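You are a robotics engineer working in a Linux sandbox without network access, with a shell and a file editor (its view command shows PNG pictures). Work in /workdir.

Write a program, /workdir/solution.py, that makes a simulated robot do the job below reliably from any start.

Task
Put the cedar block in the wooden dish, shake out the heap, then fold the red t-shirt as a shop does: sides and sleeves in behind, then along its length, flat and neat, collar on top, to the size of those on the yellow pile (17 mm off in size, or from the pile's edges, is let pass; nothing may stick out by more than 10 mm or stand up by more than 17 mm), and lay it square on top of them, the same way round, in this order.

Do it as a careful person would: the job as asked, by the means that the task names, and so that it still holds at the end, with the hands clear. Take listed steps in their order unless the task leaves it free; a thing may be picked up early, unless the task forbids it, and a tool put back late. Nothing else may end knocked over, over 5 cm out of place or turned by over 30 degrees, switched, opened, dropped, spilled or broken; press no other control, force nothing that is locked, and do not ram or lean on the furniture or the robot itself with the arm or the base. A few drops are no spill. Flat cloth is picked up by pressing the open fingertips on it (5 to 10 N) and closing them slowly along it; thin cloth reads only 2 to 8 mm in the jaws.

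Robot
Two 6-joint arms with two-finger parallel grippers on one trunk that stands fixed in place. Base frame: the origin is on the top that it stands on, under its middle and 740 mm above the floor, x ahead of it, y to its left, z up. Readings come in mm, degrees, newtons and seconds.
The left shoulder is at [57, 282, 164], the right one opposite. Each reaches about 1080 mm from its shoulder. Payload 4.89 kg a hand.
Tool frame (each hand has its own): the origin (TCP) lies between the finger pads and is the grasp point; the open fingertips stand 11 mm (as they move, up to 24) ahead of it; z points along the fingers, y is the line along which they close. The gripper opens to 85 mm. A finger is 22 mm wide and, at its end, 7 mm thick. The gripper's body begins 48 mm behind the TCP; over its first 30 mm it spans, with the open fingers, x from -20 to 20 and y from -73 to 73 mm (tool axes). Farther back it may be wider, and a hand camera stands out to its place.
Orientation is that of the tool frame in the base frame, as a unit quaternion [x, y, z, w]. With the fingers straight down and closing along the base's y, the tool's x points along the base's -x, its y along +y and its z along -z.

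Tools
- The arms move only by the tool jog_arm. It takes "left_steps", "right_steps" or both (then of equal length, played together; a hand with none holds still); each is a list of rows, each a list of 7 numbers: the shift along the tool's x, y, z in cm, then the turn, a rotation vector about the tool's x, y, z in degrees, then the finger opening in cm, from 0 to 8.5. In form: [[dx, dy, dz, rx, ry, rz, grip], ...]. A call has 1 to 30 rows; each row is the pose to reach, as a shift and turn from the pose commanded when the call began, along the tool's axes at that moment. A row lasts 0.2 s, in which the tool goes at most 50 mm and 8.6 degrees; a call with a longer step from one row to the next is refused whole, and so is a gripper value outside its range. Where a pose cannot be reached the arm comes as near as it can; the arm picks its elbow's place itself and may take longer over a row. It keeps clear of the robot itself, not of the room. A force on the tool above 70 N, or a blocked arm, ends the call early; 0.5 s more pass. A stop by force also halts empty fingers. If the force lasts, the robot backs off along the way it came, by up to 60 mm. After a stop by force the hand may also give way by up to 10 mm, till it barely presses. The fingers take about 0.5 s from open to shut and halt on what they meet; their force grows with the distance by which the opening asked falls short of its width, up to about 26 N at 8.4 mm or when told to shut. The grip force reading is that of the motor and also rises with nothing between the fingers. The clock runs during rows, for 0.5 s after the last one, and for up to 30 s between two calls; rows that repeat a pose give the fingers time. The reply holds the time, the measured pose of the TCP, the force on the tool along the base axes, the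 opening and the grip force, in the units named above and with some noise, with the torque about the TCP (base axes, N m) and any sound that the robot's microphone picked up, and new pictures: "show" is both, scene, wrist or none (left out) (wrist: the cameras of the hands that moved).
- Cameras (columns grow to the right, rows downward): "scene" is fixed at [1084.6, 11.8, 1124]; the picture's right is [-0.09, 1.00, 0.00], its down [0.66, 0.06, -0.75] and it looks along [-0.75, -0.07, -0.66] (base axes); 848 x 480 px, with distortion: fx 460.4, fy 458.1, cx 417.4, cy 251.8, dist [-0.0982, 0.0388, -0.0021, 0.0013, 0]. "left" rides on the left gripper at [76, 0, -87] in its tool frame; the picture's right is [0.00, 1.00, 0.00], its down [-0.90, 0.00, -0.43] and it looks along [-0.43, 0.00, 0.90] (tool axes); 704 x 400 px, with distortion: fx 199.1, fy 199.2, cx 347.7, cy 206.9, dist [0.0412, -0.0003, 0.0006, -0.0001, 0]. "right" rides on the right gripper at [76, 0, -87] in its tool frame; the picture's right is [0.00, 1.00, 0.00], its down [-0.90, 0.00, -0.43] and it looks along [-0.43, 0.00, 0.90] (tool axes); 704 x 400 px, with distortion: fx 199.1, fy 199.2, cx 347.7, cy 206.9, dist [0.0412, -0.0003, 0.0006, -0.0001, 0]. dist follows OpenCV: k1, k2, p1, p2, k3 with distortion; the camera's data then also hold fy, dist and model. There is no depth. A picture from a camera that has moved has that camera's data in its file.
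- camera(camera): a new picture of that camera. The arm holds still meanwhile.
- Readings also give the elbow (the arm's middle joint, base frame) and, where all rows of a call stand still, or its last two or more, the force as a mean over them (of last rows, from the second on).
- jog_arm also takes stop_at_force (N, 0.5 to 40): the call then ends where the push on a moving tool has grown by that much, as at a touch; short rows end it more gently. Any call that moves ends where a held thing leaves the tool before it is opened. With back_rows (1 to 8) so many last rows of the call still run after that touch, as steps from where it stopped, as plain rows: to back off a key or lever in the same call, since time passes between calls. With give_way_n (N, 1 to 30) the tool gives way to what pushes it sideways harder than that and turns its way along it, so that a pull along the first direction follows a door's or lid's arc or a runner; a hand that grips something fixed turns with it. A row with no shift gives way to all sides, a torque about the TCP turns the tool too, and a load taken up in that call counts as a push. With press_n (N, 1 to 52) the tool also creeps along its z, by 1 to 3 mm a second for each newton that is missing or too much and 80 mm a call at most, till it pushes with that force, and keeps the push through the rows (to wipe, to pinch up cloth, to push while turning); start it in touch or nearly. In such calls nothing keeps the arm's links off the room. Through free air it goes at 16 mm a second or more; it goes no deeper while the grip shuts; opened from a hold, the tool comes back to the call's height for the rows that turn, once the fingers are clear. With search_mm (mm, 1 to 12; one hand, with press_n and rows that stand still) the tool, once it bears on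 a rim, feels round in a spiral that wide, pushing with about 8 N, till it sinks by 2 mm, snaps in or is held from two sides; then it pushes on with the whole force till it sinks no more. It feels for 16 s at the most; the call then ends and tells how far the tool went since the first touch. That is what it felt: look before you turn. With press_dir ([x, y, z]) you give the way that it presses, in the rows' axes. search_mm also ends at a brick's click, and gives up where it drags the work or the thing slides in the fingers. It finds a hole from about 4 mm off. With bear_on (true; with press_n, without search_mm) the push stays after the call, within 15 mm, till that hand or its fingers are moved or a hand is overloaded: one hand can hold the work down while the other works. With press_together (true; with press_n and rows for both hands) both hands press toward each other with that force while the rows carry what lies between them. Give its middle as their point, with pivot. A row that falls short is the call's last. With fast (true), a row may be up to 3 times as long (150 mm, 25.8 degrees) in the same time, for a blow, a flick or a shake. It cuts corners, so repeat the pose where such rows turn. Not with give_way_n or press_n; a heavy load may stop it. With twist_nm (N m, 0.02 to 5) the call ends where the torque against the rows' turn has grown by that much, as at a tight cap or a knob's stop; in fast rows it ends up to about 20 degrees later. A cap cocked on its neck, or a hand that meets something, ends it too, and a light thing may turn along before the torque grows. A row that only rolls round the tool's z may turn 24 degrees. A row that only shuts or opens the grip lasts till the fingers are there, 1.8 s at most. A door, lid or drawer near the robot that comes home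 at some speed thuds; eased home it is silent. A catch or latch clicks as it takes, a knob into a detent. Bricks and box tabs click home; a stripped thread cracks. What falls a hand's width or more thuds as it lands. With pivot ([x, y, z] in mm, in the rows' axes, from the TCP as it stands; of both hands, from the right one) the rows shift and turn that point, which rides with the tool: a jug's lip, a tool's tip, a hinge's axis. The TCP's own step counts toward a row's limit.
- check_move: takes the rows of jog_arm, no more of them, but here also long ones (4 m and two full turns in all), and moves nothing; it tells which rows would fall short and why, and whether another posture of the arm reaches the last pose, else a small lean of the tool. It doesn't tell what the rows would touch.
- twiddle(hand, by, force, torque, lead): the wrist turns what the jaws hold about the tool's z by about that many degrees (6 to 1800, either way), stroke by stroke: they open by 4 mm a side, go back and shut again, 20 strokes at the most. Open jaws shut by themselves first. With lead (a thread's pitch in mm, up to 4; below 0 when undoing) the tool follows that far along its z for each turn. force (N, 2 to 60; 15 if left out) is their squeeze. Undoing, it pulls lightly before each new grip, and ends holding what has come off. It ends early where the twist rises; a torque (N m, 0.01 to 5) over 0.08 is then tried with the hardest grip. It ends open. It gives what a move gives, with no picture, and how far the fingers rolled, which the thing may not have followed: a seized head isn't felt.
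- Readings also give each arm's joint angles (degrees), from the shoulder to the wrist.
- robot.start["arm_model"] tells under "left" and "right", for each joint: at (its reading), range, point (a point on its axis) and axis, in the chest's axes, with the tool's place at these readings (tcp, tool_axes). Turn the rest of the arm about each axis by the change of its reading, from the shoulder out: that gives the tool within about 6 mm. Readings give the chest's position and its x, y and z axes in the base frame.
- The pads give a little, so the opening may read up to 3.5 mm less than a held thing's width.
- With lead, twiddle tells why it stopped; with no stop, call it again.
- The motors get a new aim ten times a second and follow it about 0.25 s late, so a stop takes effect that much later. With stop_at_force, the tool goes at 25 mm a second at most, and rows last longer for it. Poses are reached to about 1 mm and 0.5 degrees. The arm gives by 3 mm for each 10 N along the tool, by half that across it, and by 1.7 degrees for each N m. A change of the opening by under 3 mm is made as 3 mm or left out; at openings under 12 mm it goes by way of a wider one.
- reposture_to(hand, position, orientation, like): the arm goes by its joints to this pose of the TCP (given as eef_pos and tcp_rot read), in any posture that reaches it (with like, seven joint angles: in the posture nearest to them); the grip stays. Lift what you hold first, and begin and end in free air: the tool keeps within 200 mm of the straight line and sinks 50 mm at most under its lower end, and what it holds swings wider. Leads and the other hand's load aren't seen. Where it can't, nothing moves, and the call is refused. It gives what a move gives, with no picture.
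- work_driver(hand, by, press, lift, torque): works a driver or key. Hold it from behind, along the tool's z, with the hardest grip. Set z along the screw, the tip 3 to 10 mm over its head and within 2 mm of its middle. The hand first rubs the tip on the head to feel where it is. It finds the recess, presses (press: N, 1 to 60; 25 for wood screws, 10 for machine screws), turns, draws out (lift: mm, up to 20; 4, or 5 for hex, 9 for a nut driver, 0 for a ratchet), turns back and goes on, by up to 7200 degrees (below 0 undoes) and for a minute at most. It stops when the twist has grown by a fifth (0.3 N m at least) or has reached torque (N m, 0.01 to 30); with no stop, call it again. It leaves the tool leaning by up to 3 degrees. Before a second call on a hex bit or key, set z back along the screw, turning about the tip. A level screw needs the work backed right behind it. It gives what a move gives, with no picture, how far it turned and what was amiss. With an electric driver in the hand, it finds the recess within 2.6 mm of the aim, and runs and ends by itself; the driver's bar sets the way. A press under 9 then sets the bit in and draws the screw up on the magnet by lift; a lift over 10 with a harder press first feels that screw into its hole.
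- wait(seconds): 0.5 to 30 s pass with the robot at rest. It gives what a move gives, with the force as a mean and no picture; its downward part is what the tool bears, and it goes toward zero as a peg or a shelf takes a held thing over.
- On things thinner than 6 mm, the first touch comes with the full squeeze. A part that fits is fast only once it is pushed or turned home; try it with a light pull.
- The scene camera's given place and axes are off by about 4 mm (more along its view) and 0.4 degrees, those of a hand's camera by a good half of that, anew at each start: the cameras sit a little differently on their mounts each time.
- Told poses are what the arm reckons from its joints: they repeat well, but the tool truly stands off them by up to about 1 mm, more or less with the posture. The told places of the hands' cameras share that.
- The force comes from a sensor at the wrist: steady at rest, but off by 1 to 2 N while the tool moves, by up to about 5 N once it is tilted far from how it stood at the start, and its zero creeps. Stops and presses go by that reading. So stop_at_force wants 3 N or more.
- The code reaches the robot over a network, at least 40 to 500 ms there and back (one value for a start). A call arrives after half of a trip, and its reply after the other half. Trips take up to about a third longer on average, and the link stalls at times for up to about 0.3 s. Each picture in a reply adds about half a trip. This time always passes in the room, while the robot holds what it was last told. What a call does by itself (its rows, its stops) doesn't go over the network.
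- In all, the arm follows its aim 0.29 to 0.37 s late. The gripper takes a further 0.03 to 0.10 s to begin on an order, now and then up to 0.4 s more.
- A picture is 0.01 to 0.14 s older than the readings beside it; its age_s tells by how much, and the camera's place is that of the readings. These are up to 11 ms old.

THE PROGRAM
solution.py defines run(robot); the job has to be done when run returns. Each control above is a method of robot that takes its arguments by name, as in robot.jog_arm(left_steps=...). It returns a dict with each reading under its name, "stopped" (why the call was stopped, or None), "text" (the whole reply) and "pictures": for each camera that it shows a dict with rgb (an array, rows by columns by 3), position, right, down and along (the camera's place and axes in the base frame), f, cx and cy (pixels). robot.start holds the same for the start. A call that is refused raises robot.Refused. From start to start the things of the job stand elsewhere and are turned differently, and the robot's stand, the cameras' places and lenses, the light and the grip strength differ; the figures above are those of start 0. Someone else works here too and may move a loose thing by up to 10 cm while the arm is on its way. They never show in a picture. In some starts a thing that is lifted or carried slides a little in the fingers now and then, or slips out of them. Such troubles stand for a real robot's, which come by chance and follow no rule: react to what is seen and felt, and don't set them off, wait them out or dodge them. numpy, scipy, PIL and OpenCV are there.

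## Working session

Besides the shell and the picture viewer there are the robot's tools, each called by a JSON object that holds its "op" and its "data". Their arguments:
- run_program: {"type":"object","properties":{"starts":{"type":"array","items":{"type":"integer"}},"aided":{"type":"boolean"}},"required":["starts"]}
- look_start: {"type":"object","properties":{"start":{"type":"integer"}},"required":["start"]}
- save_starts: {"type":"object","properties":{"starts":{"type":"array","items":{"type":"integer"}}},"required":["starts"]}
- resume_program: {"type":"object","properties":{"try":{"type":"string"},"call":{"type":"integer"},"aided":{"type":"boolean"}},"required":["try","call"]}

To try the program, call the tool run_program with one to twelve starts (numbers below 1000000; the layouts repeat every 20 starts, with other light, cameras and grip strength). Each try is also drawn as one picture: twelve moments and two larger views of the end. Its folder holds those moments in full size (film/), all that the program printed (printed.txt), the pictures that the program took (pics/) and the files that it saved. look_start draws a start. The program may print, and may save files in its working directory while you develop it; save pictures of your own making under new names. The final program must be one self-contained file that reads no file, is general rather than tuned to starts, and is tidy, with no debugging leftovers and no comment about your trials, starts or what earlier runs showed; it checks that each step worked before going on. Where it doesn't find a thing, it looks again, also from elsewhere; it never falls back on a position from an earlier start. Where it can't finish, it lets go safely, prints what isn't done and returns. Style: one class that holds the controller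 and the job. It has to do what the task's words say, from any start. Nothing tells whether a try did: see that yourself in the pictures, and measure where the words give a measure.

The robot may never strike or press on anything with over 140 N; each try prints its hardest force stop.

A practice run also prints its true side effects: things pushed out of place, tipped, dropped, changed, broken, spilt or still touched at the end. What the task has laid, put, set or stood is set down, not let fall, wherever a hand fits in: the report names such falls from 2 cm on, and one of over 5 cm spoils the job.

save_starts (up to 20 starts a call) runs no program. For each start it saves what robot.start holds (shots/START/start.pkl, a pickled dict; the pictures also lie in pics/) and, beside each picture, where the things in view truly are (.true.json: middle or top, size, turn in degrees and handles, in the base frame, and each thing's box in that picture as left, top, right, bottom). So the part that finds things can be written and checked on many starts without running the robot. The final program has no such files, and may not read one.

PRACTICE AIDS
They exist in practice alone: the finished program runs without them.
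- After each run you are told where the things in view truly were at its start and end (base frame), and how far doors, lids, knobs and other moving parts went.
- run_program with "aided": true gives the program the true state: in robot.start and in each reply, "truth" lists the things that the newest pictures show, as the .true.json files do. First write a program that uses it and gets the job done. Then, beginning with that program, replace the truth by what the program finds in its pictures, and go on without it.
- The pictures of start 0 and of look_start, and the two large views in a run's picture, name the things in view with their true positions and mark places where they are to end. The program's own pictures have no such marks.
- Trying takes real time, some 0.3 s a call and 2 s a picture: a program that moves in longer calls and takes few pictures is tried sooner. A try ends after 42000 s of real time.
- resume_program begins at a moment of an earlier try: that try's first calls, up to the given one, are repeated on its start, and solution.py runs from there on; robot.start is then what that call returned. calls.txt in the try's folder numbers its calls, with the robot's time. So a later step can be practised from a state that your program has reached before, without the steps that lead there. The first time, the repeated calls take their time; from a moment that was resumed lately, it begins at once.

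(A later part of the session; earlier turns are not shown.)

```bash
cd /workdir && cat dev/wrap.py dev/draw.py dev/build.py dev/lib.py dev/show.py dev/exp/unfold.py dev/dry.py dev/lay.py; ls runs/015_start0 runs/015_start0/*/ | head -80
```

```text
import time, builtins, traceback, functools
_log=open('log.txt','w'); _t0=time.time(); DEV=SimpleNamespace(pic=None,n=0,truth={},calls=0,job=None,depth=0,quiet=False)
def note(*a): builtins.print('%3d %5.0f %5.0f'%(DEV.calls,DEV.job.reply['time_s'] if DEV.job else 0,time.time()-_t0),*a,file=_log,flush=True)
print=note
def _r(x,n=0):
    if isinstance(x,dict): return {k:_r(v,n) for k,v in x.items()}
    if isinstance(x,(list,tuple)): return [_r(v,n) for v in x]
    if isinstance(x,np.ndarray): return (np.round(x).astype(int) if n==0 else np.round(x,n)).tolist()
    if isinstance(x,(float,np.floating)): return round(float(x),1)
    if isinstance(x,SimpleNamespace): return _r({k:v for k,v in vars(x).items() if k in('middle','angle','size','floor')})
    return x
class Spy:
    def __init__(s,r): s.r=r; s.start=r.start; s.Refused=r.Refused
    def __getattr__(s,n):
        def f(**k):
            r=getattr(s.r,n)(**k); DEV.calls+=1
            for l in r['text'].split('\n'):
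                if not l.startswith(('time_s','left_','right_','chest','left joints','right joints','picture','stops so','taken','hardest')) and l.strip() and 'as much as was asked' not in l: note('  TEXT',l[:250])
            if r.get('truth'): DEV.truth.update({t['name']+('2' if t['name'].startswith('folded') and t['centre'][2]<20 else ''):t for t in(r['truth']['things'] if isinstance(r['truth'],dict) else r['truth'])})
            if n=='camera': DEV.pic=r['pictures'][k['camera']]
            return r
        return f
def dev_truth():
    t=DEV.truth.get('red t-shirt')
    return t and {k:_r(np.array(t[k])) if k!='lies_open' else t[k] for k in('lies_open','top_z','own_corners','neck') if k in t}
def dev_save(name,im):
    if not DEV.quiet: cv2.imwrite('v%03d_%s.jpg'%(DEV.calls,name),im)
def dev_state(J): return ' '.join('%s%s o=%.1f F%s'%(h[0],_r(J.at[h][:6]),J.opening(h),_r(np.array(J.reply[h+'_ft_force']))) for h in HANDS)
def hook(name,before=None,after=None):
    f=getattr(ShirtFolder,name)
    @functools.wraps(f)
    def g(J,*a,**k):
        if before: before(J,*a,**k)
        r=f(J,*a,**k)
        if after: after(J,r,*a,**k)
        return r
    setattr(ShirtFolder,name,g)
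def _cloth(J,r,p):
    DEV.cloth=r
    if r is not None: DEV.cpic=p; note('cloth',dev_shirt(r),'whole' if r.whole else 'CUT',dev_truth())
def _draw(J,pts=(),name='look'):
    c=DEV.cloth
    if not DEV.quiet: dev_save(name,dev_draw(DEV.cpic,[border(c.mask),dev_out(c.fit)],pts,'%d %s %s\n%s'%(DEV.calls,name,DEV.truth.get('red t-shirt',{}).get('lies_open',''),dev_shirt(c)),box=(J.edge-640,J.edge+30,-520,280),s=2.4))
hook('find_cloth',after=_cloth)
for _n in('find_pile','find_dish','find_block'): hook(_n,after=lambda J,r,p,n=_n:note(n,_r(r)))
for _n in('draw_out','open_up','relay','move_block','recover'): hook(_n,before=lambda J,*a,n=_n,**k:(setattr(DEV,'step',n+''.join(str(x)[0] for x in a[1:])),note('==',DEV.step)))
hook('pinch',before=lambda J,st,*a,**k:_draw(J,[st[h][:2] for h in HANDS if h in st],DEV.step),after=lambda J,r,*a,**k:note('pinched',dev_state(J)))
hook('hang',after=lambda J,r,*a,**k:note('hung',_r(J.hold()),dev_state(J)))
hook('plan_lay',after=lambda J,r,*a,**k:note('lay at',_r(r[0])))
hook('release',before=lambda J,*a,**k:note('release',dev_state(J)))
hook('survey',after=lambda J,r:note('edge',J.edge))
hook('play',before=lambda J,p,room,**k:room<0 and note('  room',_r(room),{h:[_r(q[0]),_r(q[-1])] for h,q in p.items()}))
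def run(robot):
    J=DEV.job=ShirtFolder(Spy(robot))
    try: experiment(J); builtins.print('ok',round(J.reply['time_s']),round(time.time()-_t0))
    except Exception as e:
        note(traceback.format_exc()); builtins.print('FAIL',repr(e)[:150],round(J.reply['time_s']),round(time.time()-_t0))
def dev_plan(picture,height=3,box=(-100,720,-560,420),s=2.):
    G=np.stack(np.meshgrid(np.arange(box[0],box[1],s),np.arange(box[2],box[3],s),indexing='ij'),-1)
    rays=np.dstack([G,np.full(G.shape[:2],float(height))])-picture['position']; d=np.maximum(rays@picture['along'],1e-3)
    x,y=rays@picture['right']/d,rays@picture['down']/d; k1,k2,p1,p2,k3=picture['dist']; r2=np.minimum(x*x+y*y,6); g=1+k1*r2+k2*r2**2
    c=picture['cx']+picture['f']*(x*g+2*p1*x*y+p2*(r2+2*x*x)); r=picture['cy']+picture['fy']*(y*g+p1*(r2+2*y*y)+2*p2*x*y)
    im=np.ascontiguousarray(cv2.remap(np.asarray(picture['rgb']),c.astype(np.float32),r.astype(np.float32),cv2.INTER_CUBIC)[...,::-1])
    px=lambda p:np.round((np.asarray(p,float)[...,:2]-[box[0],box[2]])[...,::-1]/s).astype(np.int32)
    return im,px
def dev_draw(picture,lines=(),pts=(),text='',**k):
    im,px=dev_plan(picture,**k)
    for l,c in zip(lines,[(255,255,255),(255,0,0),(0,160,0),(0,255,255),(255,0,255)]*3): cv2.polylines(im,[px(l)],True,c,1)
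    for p,c in zip(pts,[(0,255,0),(255,255,0)]+[(0,0,0)]*30): cv2.circle(im,tuple(int(v) for v in px(p)),4,c,2)
    for i,t in enumerate(text.split('\n')):
        cv2.putText(im,t,(4,14+15*i),0,.45,(255,255,255),3); cv2.putText(im,t,(4,14+15*i),0,.45,(0,0,0),1)
    return im
def dev_shirt(sh): return 'top%.2f hem%.2f ov%.2f w%.0f %s'%(sh.top,sh.hem,sh.overlap,sh.warp,'UP' if sh.face_up else 'dn')
def dev_out(fit,P=None):
    P=SHIRT if P is None else P
    return placed(fit,along(np.vstack([P,P[0]]),8))
import sys,glob
parts=[open(f).read() for f in sorted(glob.glob('/workdir/src/[a-y]_*.py'))]
if sys.argv[1]=='final': parts.append(open('/workdir/src/z_run.py').read())
else: parts+=['\n'+open('/workdir/dev/'+f).read() for f in('draw.py','wrap.py','exp/'+sys.argv[1]+'.py')]
open('/workdir/solution.py','w').write(''.join(parts))
import sys,time,json,pickle,glob,os; sys.path.insert(0,'/workdir/dev')
for _f in sorted(glob.glob('/workdir/src/[a-c]_*.py')): exec(compile(open(_f).read(),_f,'exec'))
exec(open('/workdir/dev/draw.py').read())
from show import mont
def load(p):
    c=json.load(open(p[:-4]+'.json')); c['rgb']=cv2.imread(p)[...,::-1].copy()
    for k in('position','right','down','along'): c[k]=np.array(c[k],float)
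    return c
import sys,cv2,numpy as np,glob
# show.py out cols files...
def mont(ims,cols,out,w=None):
    H=max(i.shape[0] for i in ims); W=max(i.shape[1] for i in ims)
    ims=[np.pad(i,((0,H-i.shape[0]),(0,W-i.shape[1]),(0,0))) for i in ims]
    while len(ims)%cols: ims.append(np.zeros_like(ims[0]))
    m=np.vstack([np.hstack(ims[k:k+cols]) for k in range(0,len(ims),cols)])
    if w and m.shape[1]>w: m=cv2.resize(m,None,fx=w/m.shape[1],fy=w/m.shape[1],interpolation=cv2.INTER_AREA)
    cv2.imwrite(out,m)
if __name__=='__main__':
    ims=[]
    for f in sys.argv[2:]:
        im=cv2.imread(f); cv2.putText(im,f.split('/')[-2].split('_')[-1] if '/v' in f else f.split('/')[-1][:-4],(5,im.shape[0]-6),0,.5,(255,0,0),2); ims.append(im)
    mont(ims,int(sys.argv[1]),'/workdir/pics/o.png',1700)
def experiment(J):
    J.survey(); J.clear_pile()
    try: J.shake_out()
    finally: _draw(J)
# kinematic dry run of solution.py with made-up cloth: dry.py layout seed
import sys,os,pickle,numpy as np,importlib.util,time
from scipy.spatial.transform import Rotation as Rot
sys.path.insert(0,'/workdir/dev'); from lay import layouts
EDGE={6:470,10:470,14:524,15:520,19:570}; L=layouts()
class R:
    class Refused(Exception): pass
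    def __init__(s,k,m):
        s.st={a:b for a,b in pickle.load(open(f'/workdir/shots/{k}/start.pkl','rb')).items() if a not in('pictures',)}; s.st['text']=''; s.start=dict(s.st); s.m=m
    def camera(s,camera): return dict(s.st,pictures={camera:None})
    def wait(s,seconds): return dict(s.st)
    def jog_arm(s,left_steps=None,right_steps=None,fast=False,stop_at_force=None,**k):
        s.st['stopped']=None
        for h,rows in (('left',left_steps),('right',right_steps)):
            if not rows: continue
            assert len(rows)<=30
            a=np.array([[0]*7]+rows); m=3 if fast else 1
            assert np.linalg.norm(np.diff(a[:,:3],axis=0),axis=1).max()<=5*m and a[:,6].min()>=0 and a[:,6].max()<=8.5
            Q=Rot.from_rotvec(a[:,3:6],degrees=True); assert np.degrees((Q[:-1].inv()*Q[1:]).magnitude()).max()<=8.6*m
            i=-1
            if stop_at_force and left_steps and right_steps: i=min(len(rows),1); s.st['stopped']='touch'
            R0=Rot.from_quat(s.st[h+'_tcp_rot']); s.st[h+'_eef_pos']=list(s.st[h+'_eef_pos']+R0.apply(a[i,:3]*10)); s.st[h+'_tcp_rot']=list((R0*Q[i]).as_quat())
            s.st[h+'_opening']=a[i,6]*10 or (3 if s.m.DEV.step!='move_block' else 35)
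            y=s.m.DEV.job.at[h][3]; s.st[h+'_joint angles']=[0]*6+[y if h=='left' else -y]
        s.st['time_s']+=.2*len(left_steps or right_steps)+.5
        return dict(s.st)
def dry(k,seed):
    os.makedirs(f'/tmp/dry{k}',exist_ok=True); os.chdir(f'/tmp/dry{k}'); sp=importlib.util.spec_from_file_location('sol','/workdir/solution.py'); m=importlib.util.module_from_spec(sp); sp.loader.exec_module(m)
    m.DEV.quiet=True; m.DEV.step=''; T=L[k]; rng=np.random.default_rng(seed); C=m.ShirtFolder; vec=m.vec; NS=m.SimpleNamespace
    def box(c,a,size):
        b=NS(middle=vec(*c[:2]),angle=a,size=size); b.mask=(abs(m.in_box(b,m.GRID))<size/2).all(-1); return b
    p,d,b=T['folded child t-shirt_top'],T['wooden dish'],T['cedar block']; W=NS(block=box(b['centre'],b['yaw'],m.BLOCK_SIZE),up=False); W.block.floor=42
    m.front_edge=lambda a,b:EDGE.get(k,624)
    C.find_pile=lambda J,_:box(p['centre'],p['yaw']+90,m.PILE_SIZE); C.find_dish=lambda J,_:box(d.get('top',d.get('centre')),d['yaw']+90,m.DISH_SIZE); C.find_block=lambda J,_:W.block
    m.hook('move_block',after=lambda J,r:setattr(W.block,'floor',m.DISH_FLOOR))
    c=vec(*T['red t-shirt']['centre'][:2]); W.poly=c+np.array([(55,-74),(40,-20),(100,0),(10,110),(-100,10),(-20,-60)]); W.motif=None
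    def cloth(J,_):
        mask=m.painted(W.poly); col=np.zeros(m.GRID.shape[:2]+(3,))
        if W.motif is not None: col[m.length(m.GRID-W.motif)<25,1]=1
        s=m.read_shirt(col,mask); s.middle=m.GRID[mask].mean(0); s.whole=True; m.DEV.cloth=s; m.note('cloth',m.dev_shirt(s)); return s
    C.find_cloth=cloth
    def pinched(J,r,st,*a,**kw):
        if m.DEV.step.startswith('relay'):
            s=m.DEV.cloth; v=(st['left'][:2]-st['right'][:2])@m.leftward(m.heading(np.degrees(s.fit[2]))); W.good=(v<0)==bool(s.face_up)
    m.hook('pinch',after=pinched)
    def laid(J,r,cloth,later,width,side=1,*a,**kw):
        r=r[0]; l=m.heading(r[2]); f=lambda q:r[:2]-side*m.leftward(l)*np.array(q)[...,:1]+l*np.array(q)[...,1:]; W.poly=f(cloth); W.motif=None
        if m.DEV.step=='open_up':
            fit=m.rigid(f(vec(180,0)),r[2]+rng.choice([0,180,45,135])+rng.normal(0,15)); W.poly=m.placed(fit,np.vstack([m.SHIRT[:4],[(330,0)],m.SHIRT[-4:]])); W.motif=m.placed(fit,m.MOTIF) if rng.random()<.5 else None
        if m.DEV.step=='relayT' and W.good==(side>0): W.motif=f(vec(94,0))
        if m.DEV.step=='relayF' and W.good!=(side>0): W.motif=f(vec(276,0))
    m.hook('plan_lay',after=laid); m.W=W
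    if hasattr(m,'dry_hooks'): m.dry_hooks(W)
    print(k,end=' '); m.run(R(k,m)); t=open('log.txt').read().split('\n')
    print('   ',[l.split('== ')[1] for l in t if '== ' in l],[l.split('lay at ')[1] for l in t if 'lay at' in l][-2:],[l.split()[4] for l in t if ' room ' in l and 'setback' not in l])
if __name__=='__main__':
    for k in eval(sys.argv[1]): dry(k,int(sys.argv[2])*100+k)
import json,numpy as np
def layouts():
    out=[]
    for k in range(20):
        T={}
        for c in('scene','left','right'):
            t=json.load(open(f'/workdir/shots/{k}/pics/000_{c}.true.json')); t=t['things'] if isinstance(t,dict) else t
            for x in t:
                p=x.get('centre',x.get('middle',x.get('top')))
                n=x['name']+('_top' if 'folded' in x['name'] and p[2]>20 else '')
                T[n]=x
        out.append(T)
    return out
runs/015_start0:
calls.txt
film
film.png
log.txt
pics
printed.txt
solution.py
v024_draw_out.jpg
v033_open_up.jpg
v044_open_up.jpg
v055_relayF.jpg
v063_look.jpg

runs/015_start0/film/:
00_0s.png
01_14s.png
02_33s.png
03_45s.png
04_66s.png
05_81s.png
06_104s.png
07_119s.png
08_135s.png
09_154s.png
10_187s.png
11_208s.png

runs/015_start0/pics/:
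000_left.json
000_left.png
000_right.json
000_right.png
000_scene.json
000_scene.png
002_right.json
002_right.png
003_left.json
003_left.png
006_right.json
006_right.png
008_right.json
008_right.png
011_right.json
011_right.png
018_right.json
018_right.png
024_right.json
024_right.png
025_right.json
025_right.png
028_right.json
028_right.png
031_right.json
031_right.png
044_right.json
044_right.png
061_right.json
061_right.png
076_right.json
076_right.png
```

```bash
cd /workdir && for k in 0 1 2 ; do echo == $k; cat runs/015_start$k/log.txt | cut -c1-190; done
```

```text
== 0
  5     6     9 find_dish {'middle': [439, -494], 'angle': 174.8, 'size': [166, 118]}
  5     6     9 find_pile {'middle': [469, 262], 'angle': 169.4, 'size': [223, 184]}
  5     6     9 edge 620.0
  5     6     9 == move_block
  7    10    14 find_block {'middle': [487, 258], 'angle': 95.2, 'size': [65, 34], 'floor': 42}
  9    14    19 find_block {'middle': [488, 260], 'angle': 93.8, 'size': [67, 35], 'floor': 42}
 14    27    35 find_dish None
 16    33    42 release l[520, 570, 280, 0, 0, 0] o=85.0 F[0, 0, 0] r[439, -495, 7, -5, 0, 0] o=34.7 F[0, 0, 1]
 19    37    48 find_dish {'middle': [441, -495], 'angle': 175.0, 'size': [164, 114]}
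 20    37    50 find_block {'middle': [438, -496], 'angle': 180.0, 'size': [70, 42], 'floor': 6}
 22    42    54 cloth top0.00 hem0.32 ov0.26 w32 dn CUT {'lies_open': 0.2, 'top_z': 106, 'own_corners': [[227, 200, 2], [169, 195, 2], [124, 295, 1], [214, 123, 1]], 'neck': [59, 205, 2]}
 24    45    58 cloth top0.00 hem0.36 ov0.24 w30 dn whole {'lies_open': 0.2, 'top_z': 106, 'own_corners': [[227, 200, 2], [169, 195, 2], [124, 295, 1], [214, 123, 1]], 'neck': [59, 205, 2]}
 24    45    58 == draw_out
 26    58   442 pinched l[520, 570, 280, 0, 0, 0] o=85.0 F[0, 0, 0] r[218, 122, 0, 0, 0, 0] o=4.3 F[0, 2, 14]
 28    66   644 hung [450, -130, 490, 90, 0] l[520, 570, 280, 0, 0, 0] o=85.0 F[0, 0, 0] r[450, -130, 490, 0, 0, 0] o=3.5 F[1, 0, 0]
 28    66   644 lay at [138, 5, 90]
 30    75   834 release l[520, 570, 280, 0, 0, 0] o=85.0 F[0, 0, 0] r[138, 5, 7, 0, 14, 0] o=3.5 F[3, 0, 5]
 33    81   882 cloth top0.26 hem0.37 ov0.43 w26 dn whole {'lies_open': 0.35, 'top_z': 48, 'own_corners': [[359, -23, 1], [581, 33, 11], [566, 2, 12], [143, -15, 10]], 'neck': [371, 33, 2]}
 33    81   882 == open_up
 36    98  1086 pinched l[138, 2, 0, -25, 0, 0] o=4.3 F[0, 0, 3] r[566, 36, 0, 185, 0, 0] o=4.3 F[0, -2, 8]
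 39   110  1325 hung [450, -100, 470, 90, 508] l[450, 154, 470, -120, 0, 0] o=3.9 F[1, -2, 0] r[450, -354, 470, 90, 0, 0] o=3.9 F[1, 1, 0]
 39   110  1325 lay at [228, -187, 105]
 41   119  1465 release l[162, 58, 7, -105, 0, 0] o=3.9 F[1, -2, 0] r[294, -432, 7, 105, 8, 0] o=3.9 F[1, 2, 2]
 44   127  1500 cloth top0.94 hem0.38 ov0.77 w31 UP whole {'lies_open': 0.67, 'top_z': 25, 'own_corners': [[375, -172, 2], [286, -446, 2], [532, -210, 12], [138, 31, 4]], 'neck': [382, -9, 2
 44   127  1500 == open_up
 47   143  1706 pinched l[134, 20, 0, -31, 0, 0] o=4.7 F[0, -1, 5] r[518, -214, 0, 149, 0, 0] o=4.3 F[0, -1, 6]
 50   154  1898 hung [450, -100, 470, 90, 503] l[450, 152, 470, -90, 0, 0] o=4.3 F[0, -2, 0] r[450, -352, 470, 90, 0, 0] o=4.3 F[1, 2, 0]
 50   154  1898 lay at [228, -187, 105]
 52   163  2047 release l[163, 56, 7, -75, 0, 0] o=4.3 F[1, -2, 0] r[293, -430, 7, 105, 8, 0] o=4.3 F[1, 2, 1]
 55   169  2086 cloth top0.29 hem0.98 ov0.85 w41 dn whole {'lies_open': 0.72, 'top_z': 25, 'own_corners': [[467, 24, 2], [564, -266, 2], [297, -433, 14], [177, 38, 4]], 'neck': [300, -174, 6
 55   169  2086 == relayF
 57   184  2250 pinched l[454, 10, 0, -72, 0, 0] o=3.9 F[0, -2, 5] r[540, -254, 0, 108, 0, 0] o=4.3 F[-1, 0, 5]
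 60   193  2405 hung [450, -100, 440, 90, 306] l[450, 53, 440, -90, 0, 0] o=3.9 F[0, -2, 0] r[450, -253, 440, 90, 0, 0] o=4.3 F[0, 2, 1]
 60   193  2406 lay at [138, -253, 157]
 61   200  2482   room -40.8 {'left': [[207, 301, 434, -23, 4, 4, 0], [-3, -193, 9, -23, 16, 16, 0]], 'right': [[488, 181, 434, 157, -8, -8, 0], [279, -313, 7, 157, 14, -8, 0]]}
 61   200  2482 == recover
 61   200  2482 setback: the arms have no room for a move
 63   208  2559 Traceback (most recent call last):
  File "solution.py", line 882, in shake_out
    self.relay(shirt, False)
    ~~~~~~~~~~^^^^^^^^^^^^^^
  File "solution.py", line 972, in g
    r=f(J,*a,**k)
  File "solution.py", line 868, in relay
    self.lay(cloth, later)
    ~~~~~~~~^^^^^^^^^^^^^^
  File "solution.py", line 798, in lay
    self.carry(stops[1:], 35)
    ~~~~~~~~~~^^^^^^^^^^^^^^^
  File "solution.py", line 730, in carry
    self.move(self.carried(stops), step, **options)
    ~~~~~~~~~^^^^^^^^^^^^^^^^^^^^^^^^^^^^^^^^^^^^^^
  File "solution.py", line 556, in move
    return self.play(*self.plan(goals, step, exact), **options)
           ~~~~~~~~~^^^^^^^^^^^^^^^^^^^^^^^^^^^^^^^^^^^^^^^^^^^
  File "solution.py", line 972, in g
    r=f(J,*a,**k)
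  File "solution.py", line 529, in play
    raise RuntimeError("the arms have no room for a move")
RuntimeError: the arms have no room for a move

During handling of the above exception, another exception occurred:

Traceback (most recent call last):
  File "solution.py", line 993, in run
    try: experiment(J); builtins.print('ok',round(J.reply['time_s']),round(time.time()-_t0))
         ~~~~~~~~~~^^^
  File "solution.py", line 999, in experiment
    try: J.shake_out()
         ~~~~~~~~~~~^^
  File "solution.py", line 888, in shake_out
    self.recover(trouble)
    ~~~~~~~~~~~~^^^^^^^^^
  File "solution.py", line 972, in g
    r=f(J,*a,**k)
  File "solution.py", line 899, in recover
    self.hang(490)
    ~~~~~~~~~^^^^^
  File "solution.py", line 972, in g
    r=f(J,*a,**k)
  File "solution.py", line 740, in hang
    self.carry([np.r_[hanging[:4], 520]], 16, stop_at_force=4)
    ~~~~~~~~~~^^^^^^^^^^^^^^^^^^^^^^^^^^^^^^^^^^^^^^^^^^^^^^^^
  File "solution.py", line 731, in carry
    self.check_grip()
    ~~~~~~~~~~~~~~~^^
  File "solution.py", line 696, in check_grip
    raise RuntimeError(f"the {name} is not in the {hand} hand")
RuntimeError: the cloth is not in the right hand

== 1
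  5     4     8 find_dish {'middle': [476, -519], 'angle': 161.6, 'size': [168, 117]}
  5     4     8 find_pile {'middle': [419, 161], 'angle': 185.0, 'size': [219, 189]}
  5     4     8 edge 626.0
  5     4     8 == move_block
  7     7    20 find_block {'middle': [435, 154], 'angle': 109.7, 'size': [66, 34], 'floor': 42}
  9    11    26 find_block {'middle': [432, 155], 'angle': 109.3, 'size': [69, 35], 'floor': 42}
 14    21    39 find_dish None
 16    26    47 release l[520, 570, 280, 0, 0, 0] o=85.3 F[0, 0, 0] r[476, -519, 7, -19, 0, 0] o=34.9 F[0, -1, 0]
 19    29    52 find_dish {'middle': [475, -521], 'angle': 161.6, 'size': [165, 115]}
 20    29    53 find_block {'middle': [477, -520], 'angle': 161.6, 'size': [74, 46], 'floor': 6}
 22    32    58 cloth top0.45 hem0.01 ov0.23 w31 UP CUT {'lies_open': 0.21, 'top_z': 106, 'own_corners': [[201, 194, 2], [142, 198, 2], [113, 303, 1], [178, 120, 1]], 'neck': [35, 224, 2]}
 24    35    61 cloth top0.00 hem0.42 ov0.23 w31 dn whole {'lies_open': 0.21, 'top_z': 106, 'own_corners': [[201, 194, 2], [142, 198, 2], [113, 303, 1], [178, 120, 1]], 'neck': [35, 224, 2]}
 24    35    61 == draw_out
 26    45   385 pinched l[520, 570, 280, 0, 0, 0] o=85.3 F[0, -1, 0] r[186, 118, 0, 0, 0, 0] o=3.6 F[0, 4, 13]
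 28    53   560 hung [450, -130, 490, 90, 0] l[520, 570, 280, 0, 0, 0] o=85.3 F[0, 0, 1] r[450, -130, 490, 0, 0, 0] o=2.7 F[0, 0, -1]
 28    53   561 lay at [138, -118, 97]
 30    61   772 release l[520, 570, 280, 0, 0, 0] o=85.3 F[0, 0, 1] r[138, -118, 7, 0, 8, 8] o=3.1 F[1, 1, 2]
 33    66   815 cloth top0.27 hem0.36 ov0.41 w27 dn whole {'lies_open': 0.35, 'top_z': 46, 'own_corners': [[336, -134, 1], [565, -24, 10], [564, -56, 1], [129, -143, 15]], 'neck': [351, -74,
 33    66   815 == open_up
 36    81  1065 pinched l[134, -130, 0, 11, 0, 0] o=6.3 F[0, -2, 6] r[560, -50, 0, 191, 0, 0] o=4.0 F[0, 1, 7]
 39    92  1350 hung [449, -100, 470, 90, 481] l[450, 140, 470, -90, 0, 0] o=4.8 F[0, -2, 0] r[449, -340, 470, 90, 0, 0] o=2.3 F[1, 3, -1]
 39    92  1351 lay at [252, -232, 112]
 41   100  1528 release l[162, -9, 7, -68, 0, 0] o=4.8 F[2, 0, 4] r[342, -455, 7, 112, 0, 0] o=2.3 F[0, 2, 1]
 44   106  1574 cloth top0.53 hem0.31 ov0.37 w22 dn whole {'lies_open': 0.33, 'top_z': 45, 'own_corners': [[373, -202, 3], [364, -457, 5], [337, -450, 2], [158, -20, 16]], 'neck': [317, -199
 44   106  1574 == open_up
 46   119  1802 pinched l[170, -24, 0, -51, 0, 0] o=5.2 F[0, 0, 4] r[414, -322, 0, 129, 0, 0] o=3.6 F[0, 0, 8]
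 49   129  2002 hung [450, -100, 470, 90, 443] l[450, 121, 470, -90, 0, 0] o=4.8 F[1, -2, 0] r[450, -321, 470, 90, 0, 0] o=3.6 F[0, 3, 0]
 49   129  2002 lay at [252, -241, 113]
 51   137  2173 release l[166, -37, 7, -67, 0, 0] o=4.8 F[1, -1, 0] r[338, -445, 7, 113, 0, 0] o=4.0 F[0, 3, 1]
 54   143  2208 cloth top0.22 hem0.43 ov0.63 w38 UP whole {'lies_open': 0.5, 'top_z': 32, 'own_corners': [[425, -126, 2], [432, -418, 11], [461, -360, 9], [146, -32, 21]], 'neck': [371, -120
 54   143  2208 == open_up
 57   158  2400 pinched l[154, -34, 0, -50, 0, 0] o=5.7 F[0, 0, 4] r[420, -130, 0, 160, 0, 0] o=4.0 F[0, -1, 7]
 60   168  2582 hung [450, -100, 470, 90, 361] l[450, 81, 470, -120, 0, 0] o=5.2 F[1, -2, 0] r[450, -280, 470, 90, 0, 0] o=3.6 F[0, 3, -1]
 60   168  2582 lay at [216, -310, 120]
 62   177  2692 release l[126, -153, 7, -90, 0, 0] o=4.8 F[2, -1, 1] r[306, -467, 7, 120, 6, 0] o=3.6 F[-1, 3, 0]
 65   183  2715 cloth top0.04 hem0.98 ov0.79 w34 dn whole {'lies_open': 0.66, 'top_z': 41, 'own_corners': [[303, -468, 4], [551, -314, 2], [472, -67, 1], [140, -204, 29]], 'neck': [286, -219
 65   183  2715 == relayF
 67   202  2834 pinched l[542, -308, 0, -147, 0, 0] o=4.0 F[1, 0, 3] r[308, -460, 2, 33, 10, 7] o=3.1 F[0, 1, 1]
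 70   211  2922 hung [450, -99, 440, 90, 295] l[450, 48, 440, -90, 0, 0] o=2.7 F[1, -1, 1] r[451, -247, 440, 90, 0, 0] o=2.7 F[0, 1, -1]
 70   211  2922 lay at [126, -265, 142]
 72   220  3013 release l[10, -174, 7, -38, 16, 6] o=2.7 F[2, 0, 2] r[242, -356, 8, 142, 16, -8] o=3.1 F[1, 3, 6]
 73   220  3028   TEXT left hand out of reach, approached as far as the arm can: row 4 (row 4: the arm would meet the other arm; short by 15.0 mm and 3.0 degrees)
 73   220  3028   TEXT right hand out of reach, approached as far as the arm can: row 4 (row 4: the arm would meet the other arm; short by 4.0 mm and 0.0 degrees)
 73   222  3028 == recover
 73   222  3028 setback: an arm fell short of its pose
 74   222  3031   TEXT left hand out of reach, approached as far as the arm can: row 1 (row 1: the arm would meet the other arm; short by 42.0 mm and 4.0 degrees)
 75   223  3032 cloth top0.25 hem0.79 ov0.72 w17 dn CUT {'lies_open': 0.9, 'top_z': 48, 'own_corners': [[245, -371, 3], [4, -195, 15], [135, 107, 1], [400, -131, 1]], 'neck': [374, 41, 22]}
 76   223  3033   TEXT left hand out of reach, approached as far as the arm can: row 1 (row 1: the arm would meet the other arm; short by 42.0 mm and 4.0 degrees)
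 77   224  3034 cloth top0.41 hem0.79 ov0.79 w32 dn CUT {'lies_open': 0.9, 'top_z': 48, 'own_corners': [[245, -371, 3], [4, -195, 15], [135, 107, 1], [400, -131, 1]], 'neck': [374, 41, 22]}
 77   224  3034 == relayF
 78   224  3035   TEXT left hand out of reach, approached as far as the arm can: row 1 (row 1: the arm would meet the other arm; short by 42.0 mm and 4.0 degrees)
 78   224  3035   TEXT right hand out of reach, approached as far as the arm can: row 1 (row 1: the arm would meet the other arm; short by 6.0 mm and 1.0 degrees)
 78   226  3035 == recover
 78   226  3035 setback: an arm fell short of its pose
 79   226  3036   TEXT left hand out of reach, approached as far as the arm can: row 1 (row 1: the arm would meet the other arm; short by 42.0 mm and 4.0 degrees)
 79   226  3036   TEXT right hand out of reach, approached as far as the arm can: row 1 (row 1: the arm would meet the other arm; short by 7.0 mm and 0.0 degrees)
 80   227  3037 cloth top0.41 hem0.78 ov0.80 w33 dn CUT {'lies_open': 0.9, 'top_z': 48, 'own_corners': [[245, -371, 3], [4, -195, 15], [135, 107, 1], [400, -131, 1]], 'neck': [374, 41, 22]}
 81   227  3038   TEXT left hand out of reach, approached as far as the arm can: row 1 (row 1: the arm would meet the other arm; short by 42.0 mm and 4.0 degrees)
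 81   227  3038   TEXT right hand out of reach, approached as far as the arm can: row 1 (row 1: the arm would meet the other arm; short by 7.0 mm and 0.0 degrees)
 82   228  3039 cloth top0.41 hem0.78 ov0.80 w33 dn CUT {'lies_open': 0.9, 'top_z': 48, 'own_corners': [[245, -371, 3], [4, -195, 15], [135, 107, 1], [400, -131, 1]], 'neck': [374, 41, 22]}
 82   228  3039 == relayF
 83   228  3040   TEXT left hand out of reach, approached as far as the arm can: row 1 (row 1: the arm would meet the other arm; short by 42.0 mm and 4.0 degrees)
 83   228  3040   TEXT right hand out of reach, approached as far as the arm can: row 1 (row 1: the arm would meet the other arm; short by 8.0 mm and 2.0 degrees)
 83   229  3040 == recover
 83   229  3040 setback: an arm fell short of its pose
 84   229  3041   TEXT left hand out of reach, approached as far as the arm can: row 1 (row 1: the arm would meet the other arm; short by 42.0 mm and 4.0 degrees)
 84   229  3041   TEXT right hand out of reach, approached as far as the arm can: row 1 (row 1: the arm would meet the other arm; short by 7.0 mm and 0.0 degrees)
 85   230  3042 cloth top0.41 hem0.78 ov0.80 w33 dn CUT {'lies_open': 0.9, 'top_z': 48, 'own_corners': [[245, -371, 3], [4, -195, 15], [135, 107, 1], [400, -131, 1]], 'neck': [374, 41, 22]}
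 86   230  3043   TEXT left hand out of reach, approached as far as the arm can: row 1 (row 1: the arm would meet the other arm; short by 42.0 mm and 4.0 degrees)
 86   230  3043   TEXT right hand out of reach, approached as far as the arm can: row 1 (row 1: the arm would meet the other arm; short by 7.0 mm and 0.0 degrees)
 87   232  3044 cloth top0.41 hem0.78 ov0.80 w33 dn CUT {'lies_open': 0.9, 'top_z': 48, 'own_corners': [[245, -371, 3], [4, -195, 15], [135, 107, 1], [400, -131, 1]], 'neck': [374, 41, 22]}
 87   232  3044 == relayF
 88   232  3045   TEXT left hand out of reach, approached as far as the arm can: row 1 (row 1: the arm would meet the other arm; short by 42.0 mm and 4.0 degrees)
 88   232  3045   TEXT right hand out of reach, approached as far as the arm can: row 1 (row 1: the arm would meet the other arm; short by 8.0 mm and 2.0 degrees)
 88   233  3045 == recover
 88   233  3045 setback: an arm fell short of its pose
 89   233  3046   TEXT left hand out of reach, approached as far as the arm can: row 1 (row 1: the arm would meet the other arm; short by 42.0 mm and 4.0 degrees)
 89   233  3046   TEXT right hand out of reach, approached as far as the arm can: row 1 (row 1: the arm would meet the other arm; short by 7.0 mm and 0.0 degrees)
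 90   234  3047 cloth top0.42 hem0.78 ov0.80 w33 dn CUT {'lies_open': 0.9, 'top_z': 48, 'own_corners': [[245, -371, 3], [4, -195, 15], [135, 107, 1], [400, -131, 1]], 'neck': [374, 41, 22]}
 91   234  3048   TEXT left hand out of reach, approached as far as the arm can: row 1 (row 1: the arm would meet the other arm; short by 42.0 mm and 4.0 degrees)
 91   234  3048   TEXT right hand out of reach, approached as far as the arm can: row 1 (row 1: the arm would meet the other arm; short by 7.0 mm and 0.0 degrees)
 92   235  3049 cloth top0.41 hem0.78 ov0.80 w33 dn CUT {'lies_open': 0.9, 'top_z': 48, 'own_corners': [[245, -371, 3], [4, -195, 15], [135, 107, 1], [400, -131, 1]], 'neck': [374, 41, 22]}
 92   235  3049 == relayF
 93   235  3050   TEXT left hand out of reach, approached as far as the arm can: row 1 (row 1: the arm would meet the other arm; short by 42.0 mm and 4.0 degrees)
 93   235  3050   TEXT right hand out of reach, approached as far as the arm can: row 1 (row 1: the arm would meet the other arm; short by 8.0 mm and 2.0 degrees)
 93   237  3050 == recover
 93   237  3050 setback: an arm fell short of its pose
 93   237  3050 Traceback (most recent call last):
  File "solution.py", line 993, in run
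    try: experiment(J); builtins.print('ok',round(J.reply['time_s']),round(time.time()-_t0))
         ~~~~~~~~~~^^^
  File "solution.py", line 999, in experiment
    try: J.shake_out()
         ~~~~~~~~~~~^^
  File "solution.py", line 889, in shake_out
    raise RuntimeError("the shirt does not come to lie flat")
RuntimeError: the shirt does not come to lie flat

== 2
  5     5    10 find_dish {'middle': [494, -512], 'angle': 171.3, 'size': [164, 115]}
  5     5    10 find_pile {'middle': [453, 226], 'angle': 181.3, 'size': [222, 187]}
  5     5    10 edge 626.0
  5     5    10 == move_block
  7    10    14 find_block {'middle': [475, 229], 'angle': 107.4, 'size': [64, 34], 'floor': 42}
  9    14    19 find_block {'middle': [470, 228], 'angle': 107.4, 'size': [67, 34], 'floor': 42}
 14    26    39 find_dish None
 16    32    46 release l[520, 570, 280, 0, 0, 0] o=85.1 F[0, 0, 0] r[493, -512, 8, -8, 0, -1] o=34.8 F[0, 0, 1]
 19    36    53 find_dish {'middle': [496, -515], 'angle': 172.1, 'size': [160, 112]}
 20    36    55 find_block {'middle': [497, -513], 'angle': 172.9, 'size': [71, 44], 'floor': 6}
 22    40    61 cloth top0.00 hem0.31 ov0.23 w28 dn whole {'lies_open': 0.2, 'top_z': 107, 'own_corners': [[247, 100, 2], [188, 96, 2], [145, 196, 1], [234, 23, 1]], 'neck': [79, 107, 2]}
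 22    40    61 == draw_out
 24    52   352 pinched l[520, 570, 280, 0, 0, 0] o=85.1 F[0, 1, 0] r[244, 20, 0, 0, 0, 0] o=4.0 F[0, 0, 9]
 26    59   533 hung [450, -130, 490, 90, 0] l[520, 570, 280, 0, 0, 0] o=85.1 F[0, 0, 0] r[450, -130, 490, 0, 0, 0] o=2.9 F[0, 0, 0]
 26    59   534 lay at [138, 5, 90]
 28    68   743 release l[520, 570, 280, 0, 0, 0] o=85.1 F[0, 0, -1] r[138, 5, 7, 0, 14, 0] o=2.9 F[2, -1, 6]
 31    73   797 cloth top0.52 hem0.34 ov0.45 w25 dn whole {'lies_open': 0.38, 'top_z': 40, 'own_corners': [[416, -75, 5], [591, 62, 5], [559, -15, 1], [125, 5, 15]], 'neck': [328, 17, 2]}
 31    73   797 == open_up
 34    89  1046 pinched l[148, 2, 0, -23, 0, 0] o=6.1 F[-1, 1, 12] r[578, 58, 0, 187, 0, 0] o=3.6 F[1, 0, 4]
 37   101  1335 hung [450, -100, 470, 90, 495] l[450, 147, 470, -120, 0, 0] o=4.0 F[0, -2, 0] r[450, -348, 470, 90, 0, 0] o=2.5 F[0, 2, 0]
 37   101  1335 lay at [252, -199, 112]
 39   110  1506 release l[159, 30, 7, -98, 0, 0] o=4.0 F[2, -1, 3] r[345, -428, 7, 112, 0, 0] o=2.5 F[0, 2, 1]
 42   117  1556 cloth top0.25 hem0.58 ov0.70 w38 UP whole {'lies_open': 0.58, 'top_z': 41, 'own_corners': [[389, -126, 2], [285, -397, 4], [523, -170, 13], [157, 50, 24]], 'neck': [360, 30, 
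 42   117  1556 == open_up
 45   132  1788 pinched l[160, 14, 0, -28, 0, 0] o=6.8 F[1, 2, 13] r[516, -174, 0, 152, 0, 0] o=3.6 F[1, 0, 5]
 48   143  2020 hung [450, -100, 469, 90, 469] l[450, 135, 469, -90, 0, 0] o=4.4 F[0, -1, -1] r[449, -334, 469, 90, 0, 0] o=3.2 F[0, 2, 0]
 48   143  2020 lay at [252, -253, 120]
 50   151  2224 release l[135, -50, 7, -60, 0, 0] o=4.4 F[2, 0, 2] r[369, -456, 7, 120, 0, 0] o=3.2 F[0, 2, 0]
 53   158  2266 cloth top0.00 hem0.98 ov0.70 w23 dn whole {'lies_open': 0.66, 'top_z': 42, 'own_corners': [[365, 51, 2], [552, -190, 2], [359, -424, 13], [152, -13, 10]], 'neck': [293, -180,
 53   158  2266 == relayF
 56   184  2542 pinched l[530, -186, 2, -203, 11, -5] o=4.4 F[0, 0, 1] r[364, 32, 0, -53, 0, 0] o=4.0 F[0, 0, 5]
 60   197  2671 hung [450, -100, 440, 90, 305] l[451, 53, 440, -60, 0, 0] o=4.0 F[1, -1, 0] r[449, -252, 440, 90, 0, 0] o=3.2 F[0, 2, -1]
 60   197  2672 lay at [195, -310, 120]
 62   207  2738 release l[119, -178, 7, -29, 0, 8] o=4.0 F[1, -1, 0] r[271, -442, 7, 120, 14, 0] o=3.2 F[0, 1, 1]
 64   208  2756   TEXT the right upper arm leant on something, up to 10 N
 65   214  2757 cloth top0.80 hem0.99 ov0.94 w15 dn whole {'lies_open': 0.94, 'top_z': 32, 'own_corners': [[266, -455, 5], [96, -181, 5], [359, -27, 1], [551, -327, 8]], 'neck': [543, -107, 
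 65   214  2757 == relayT
 67   227  2865 pinched l[448, -24, 0, -58, 0, 0] o=4.4 F[0, 0, 6] r[580, -238, 0, 122, 0, 0] o=2.9 F[0, 0, 5]
 70   236  2950 hung [451, -100, 439, 90, 266] l[451, 33, 439, -90, 0, 0] o=4.0 F[0, -1, 1] r[451, -233, 439, 90, 0, 0] o=2.9 F[1, 2, -1]
 70   236  2950 lay at [162, -52, 90]
 72   244  3051 release l[162, 81, 7, -90, 0, 0] o=4.4 F[1, -2, 0] r[162, -185, 9, 90, 16, 16] o=2.9 F[1, 2, 3]
 75   252  3083 cloth top0.90 hem0.98 ov0.96 w14 UP whole {'lies_open': 0.95, 'top_z': 27, 'own_corners': [[525, -208, 2], [539, 113, 3], [232, 187, 10], [231, -234, 17]], 'neck': [111, -30,
```

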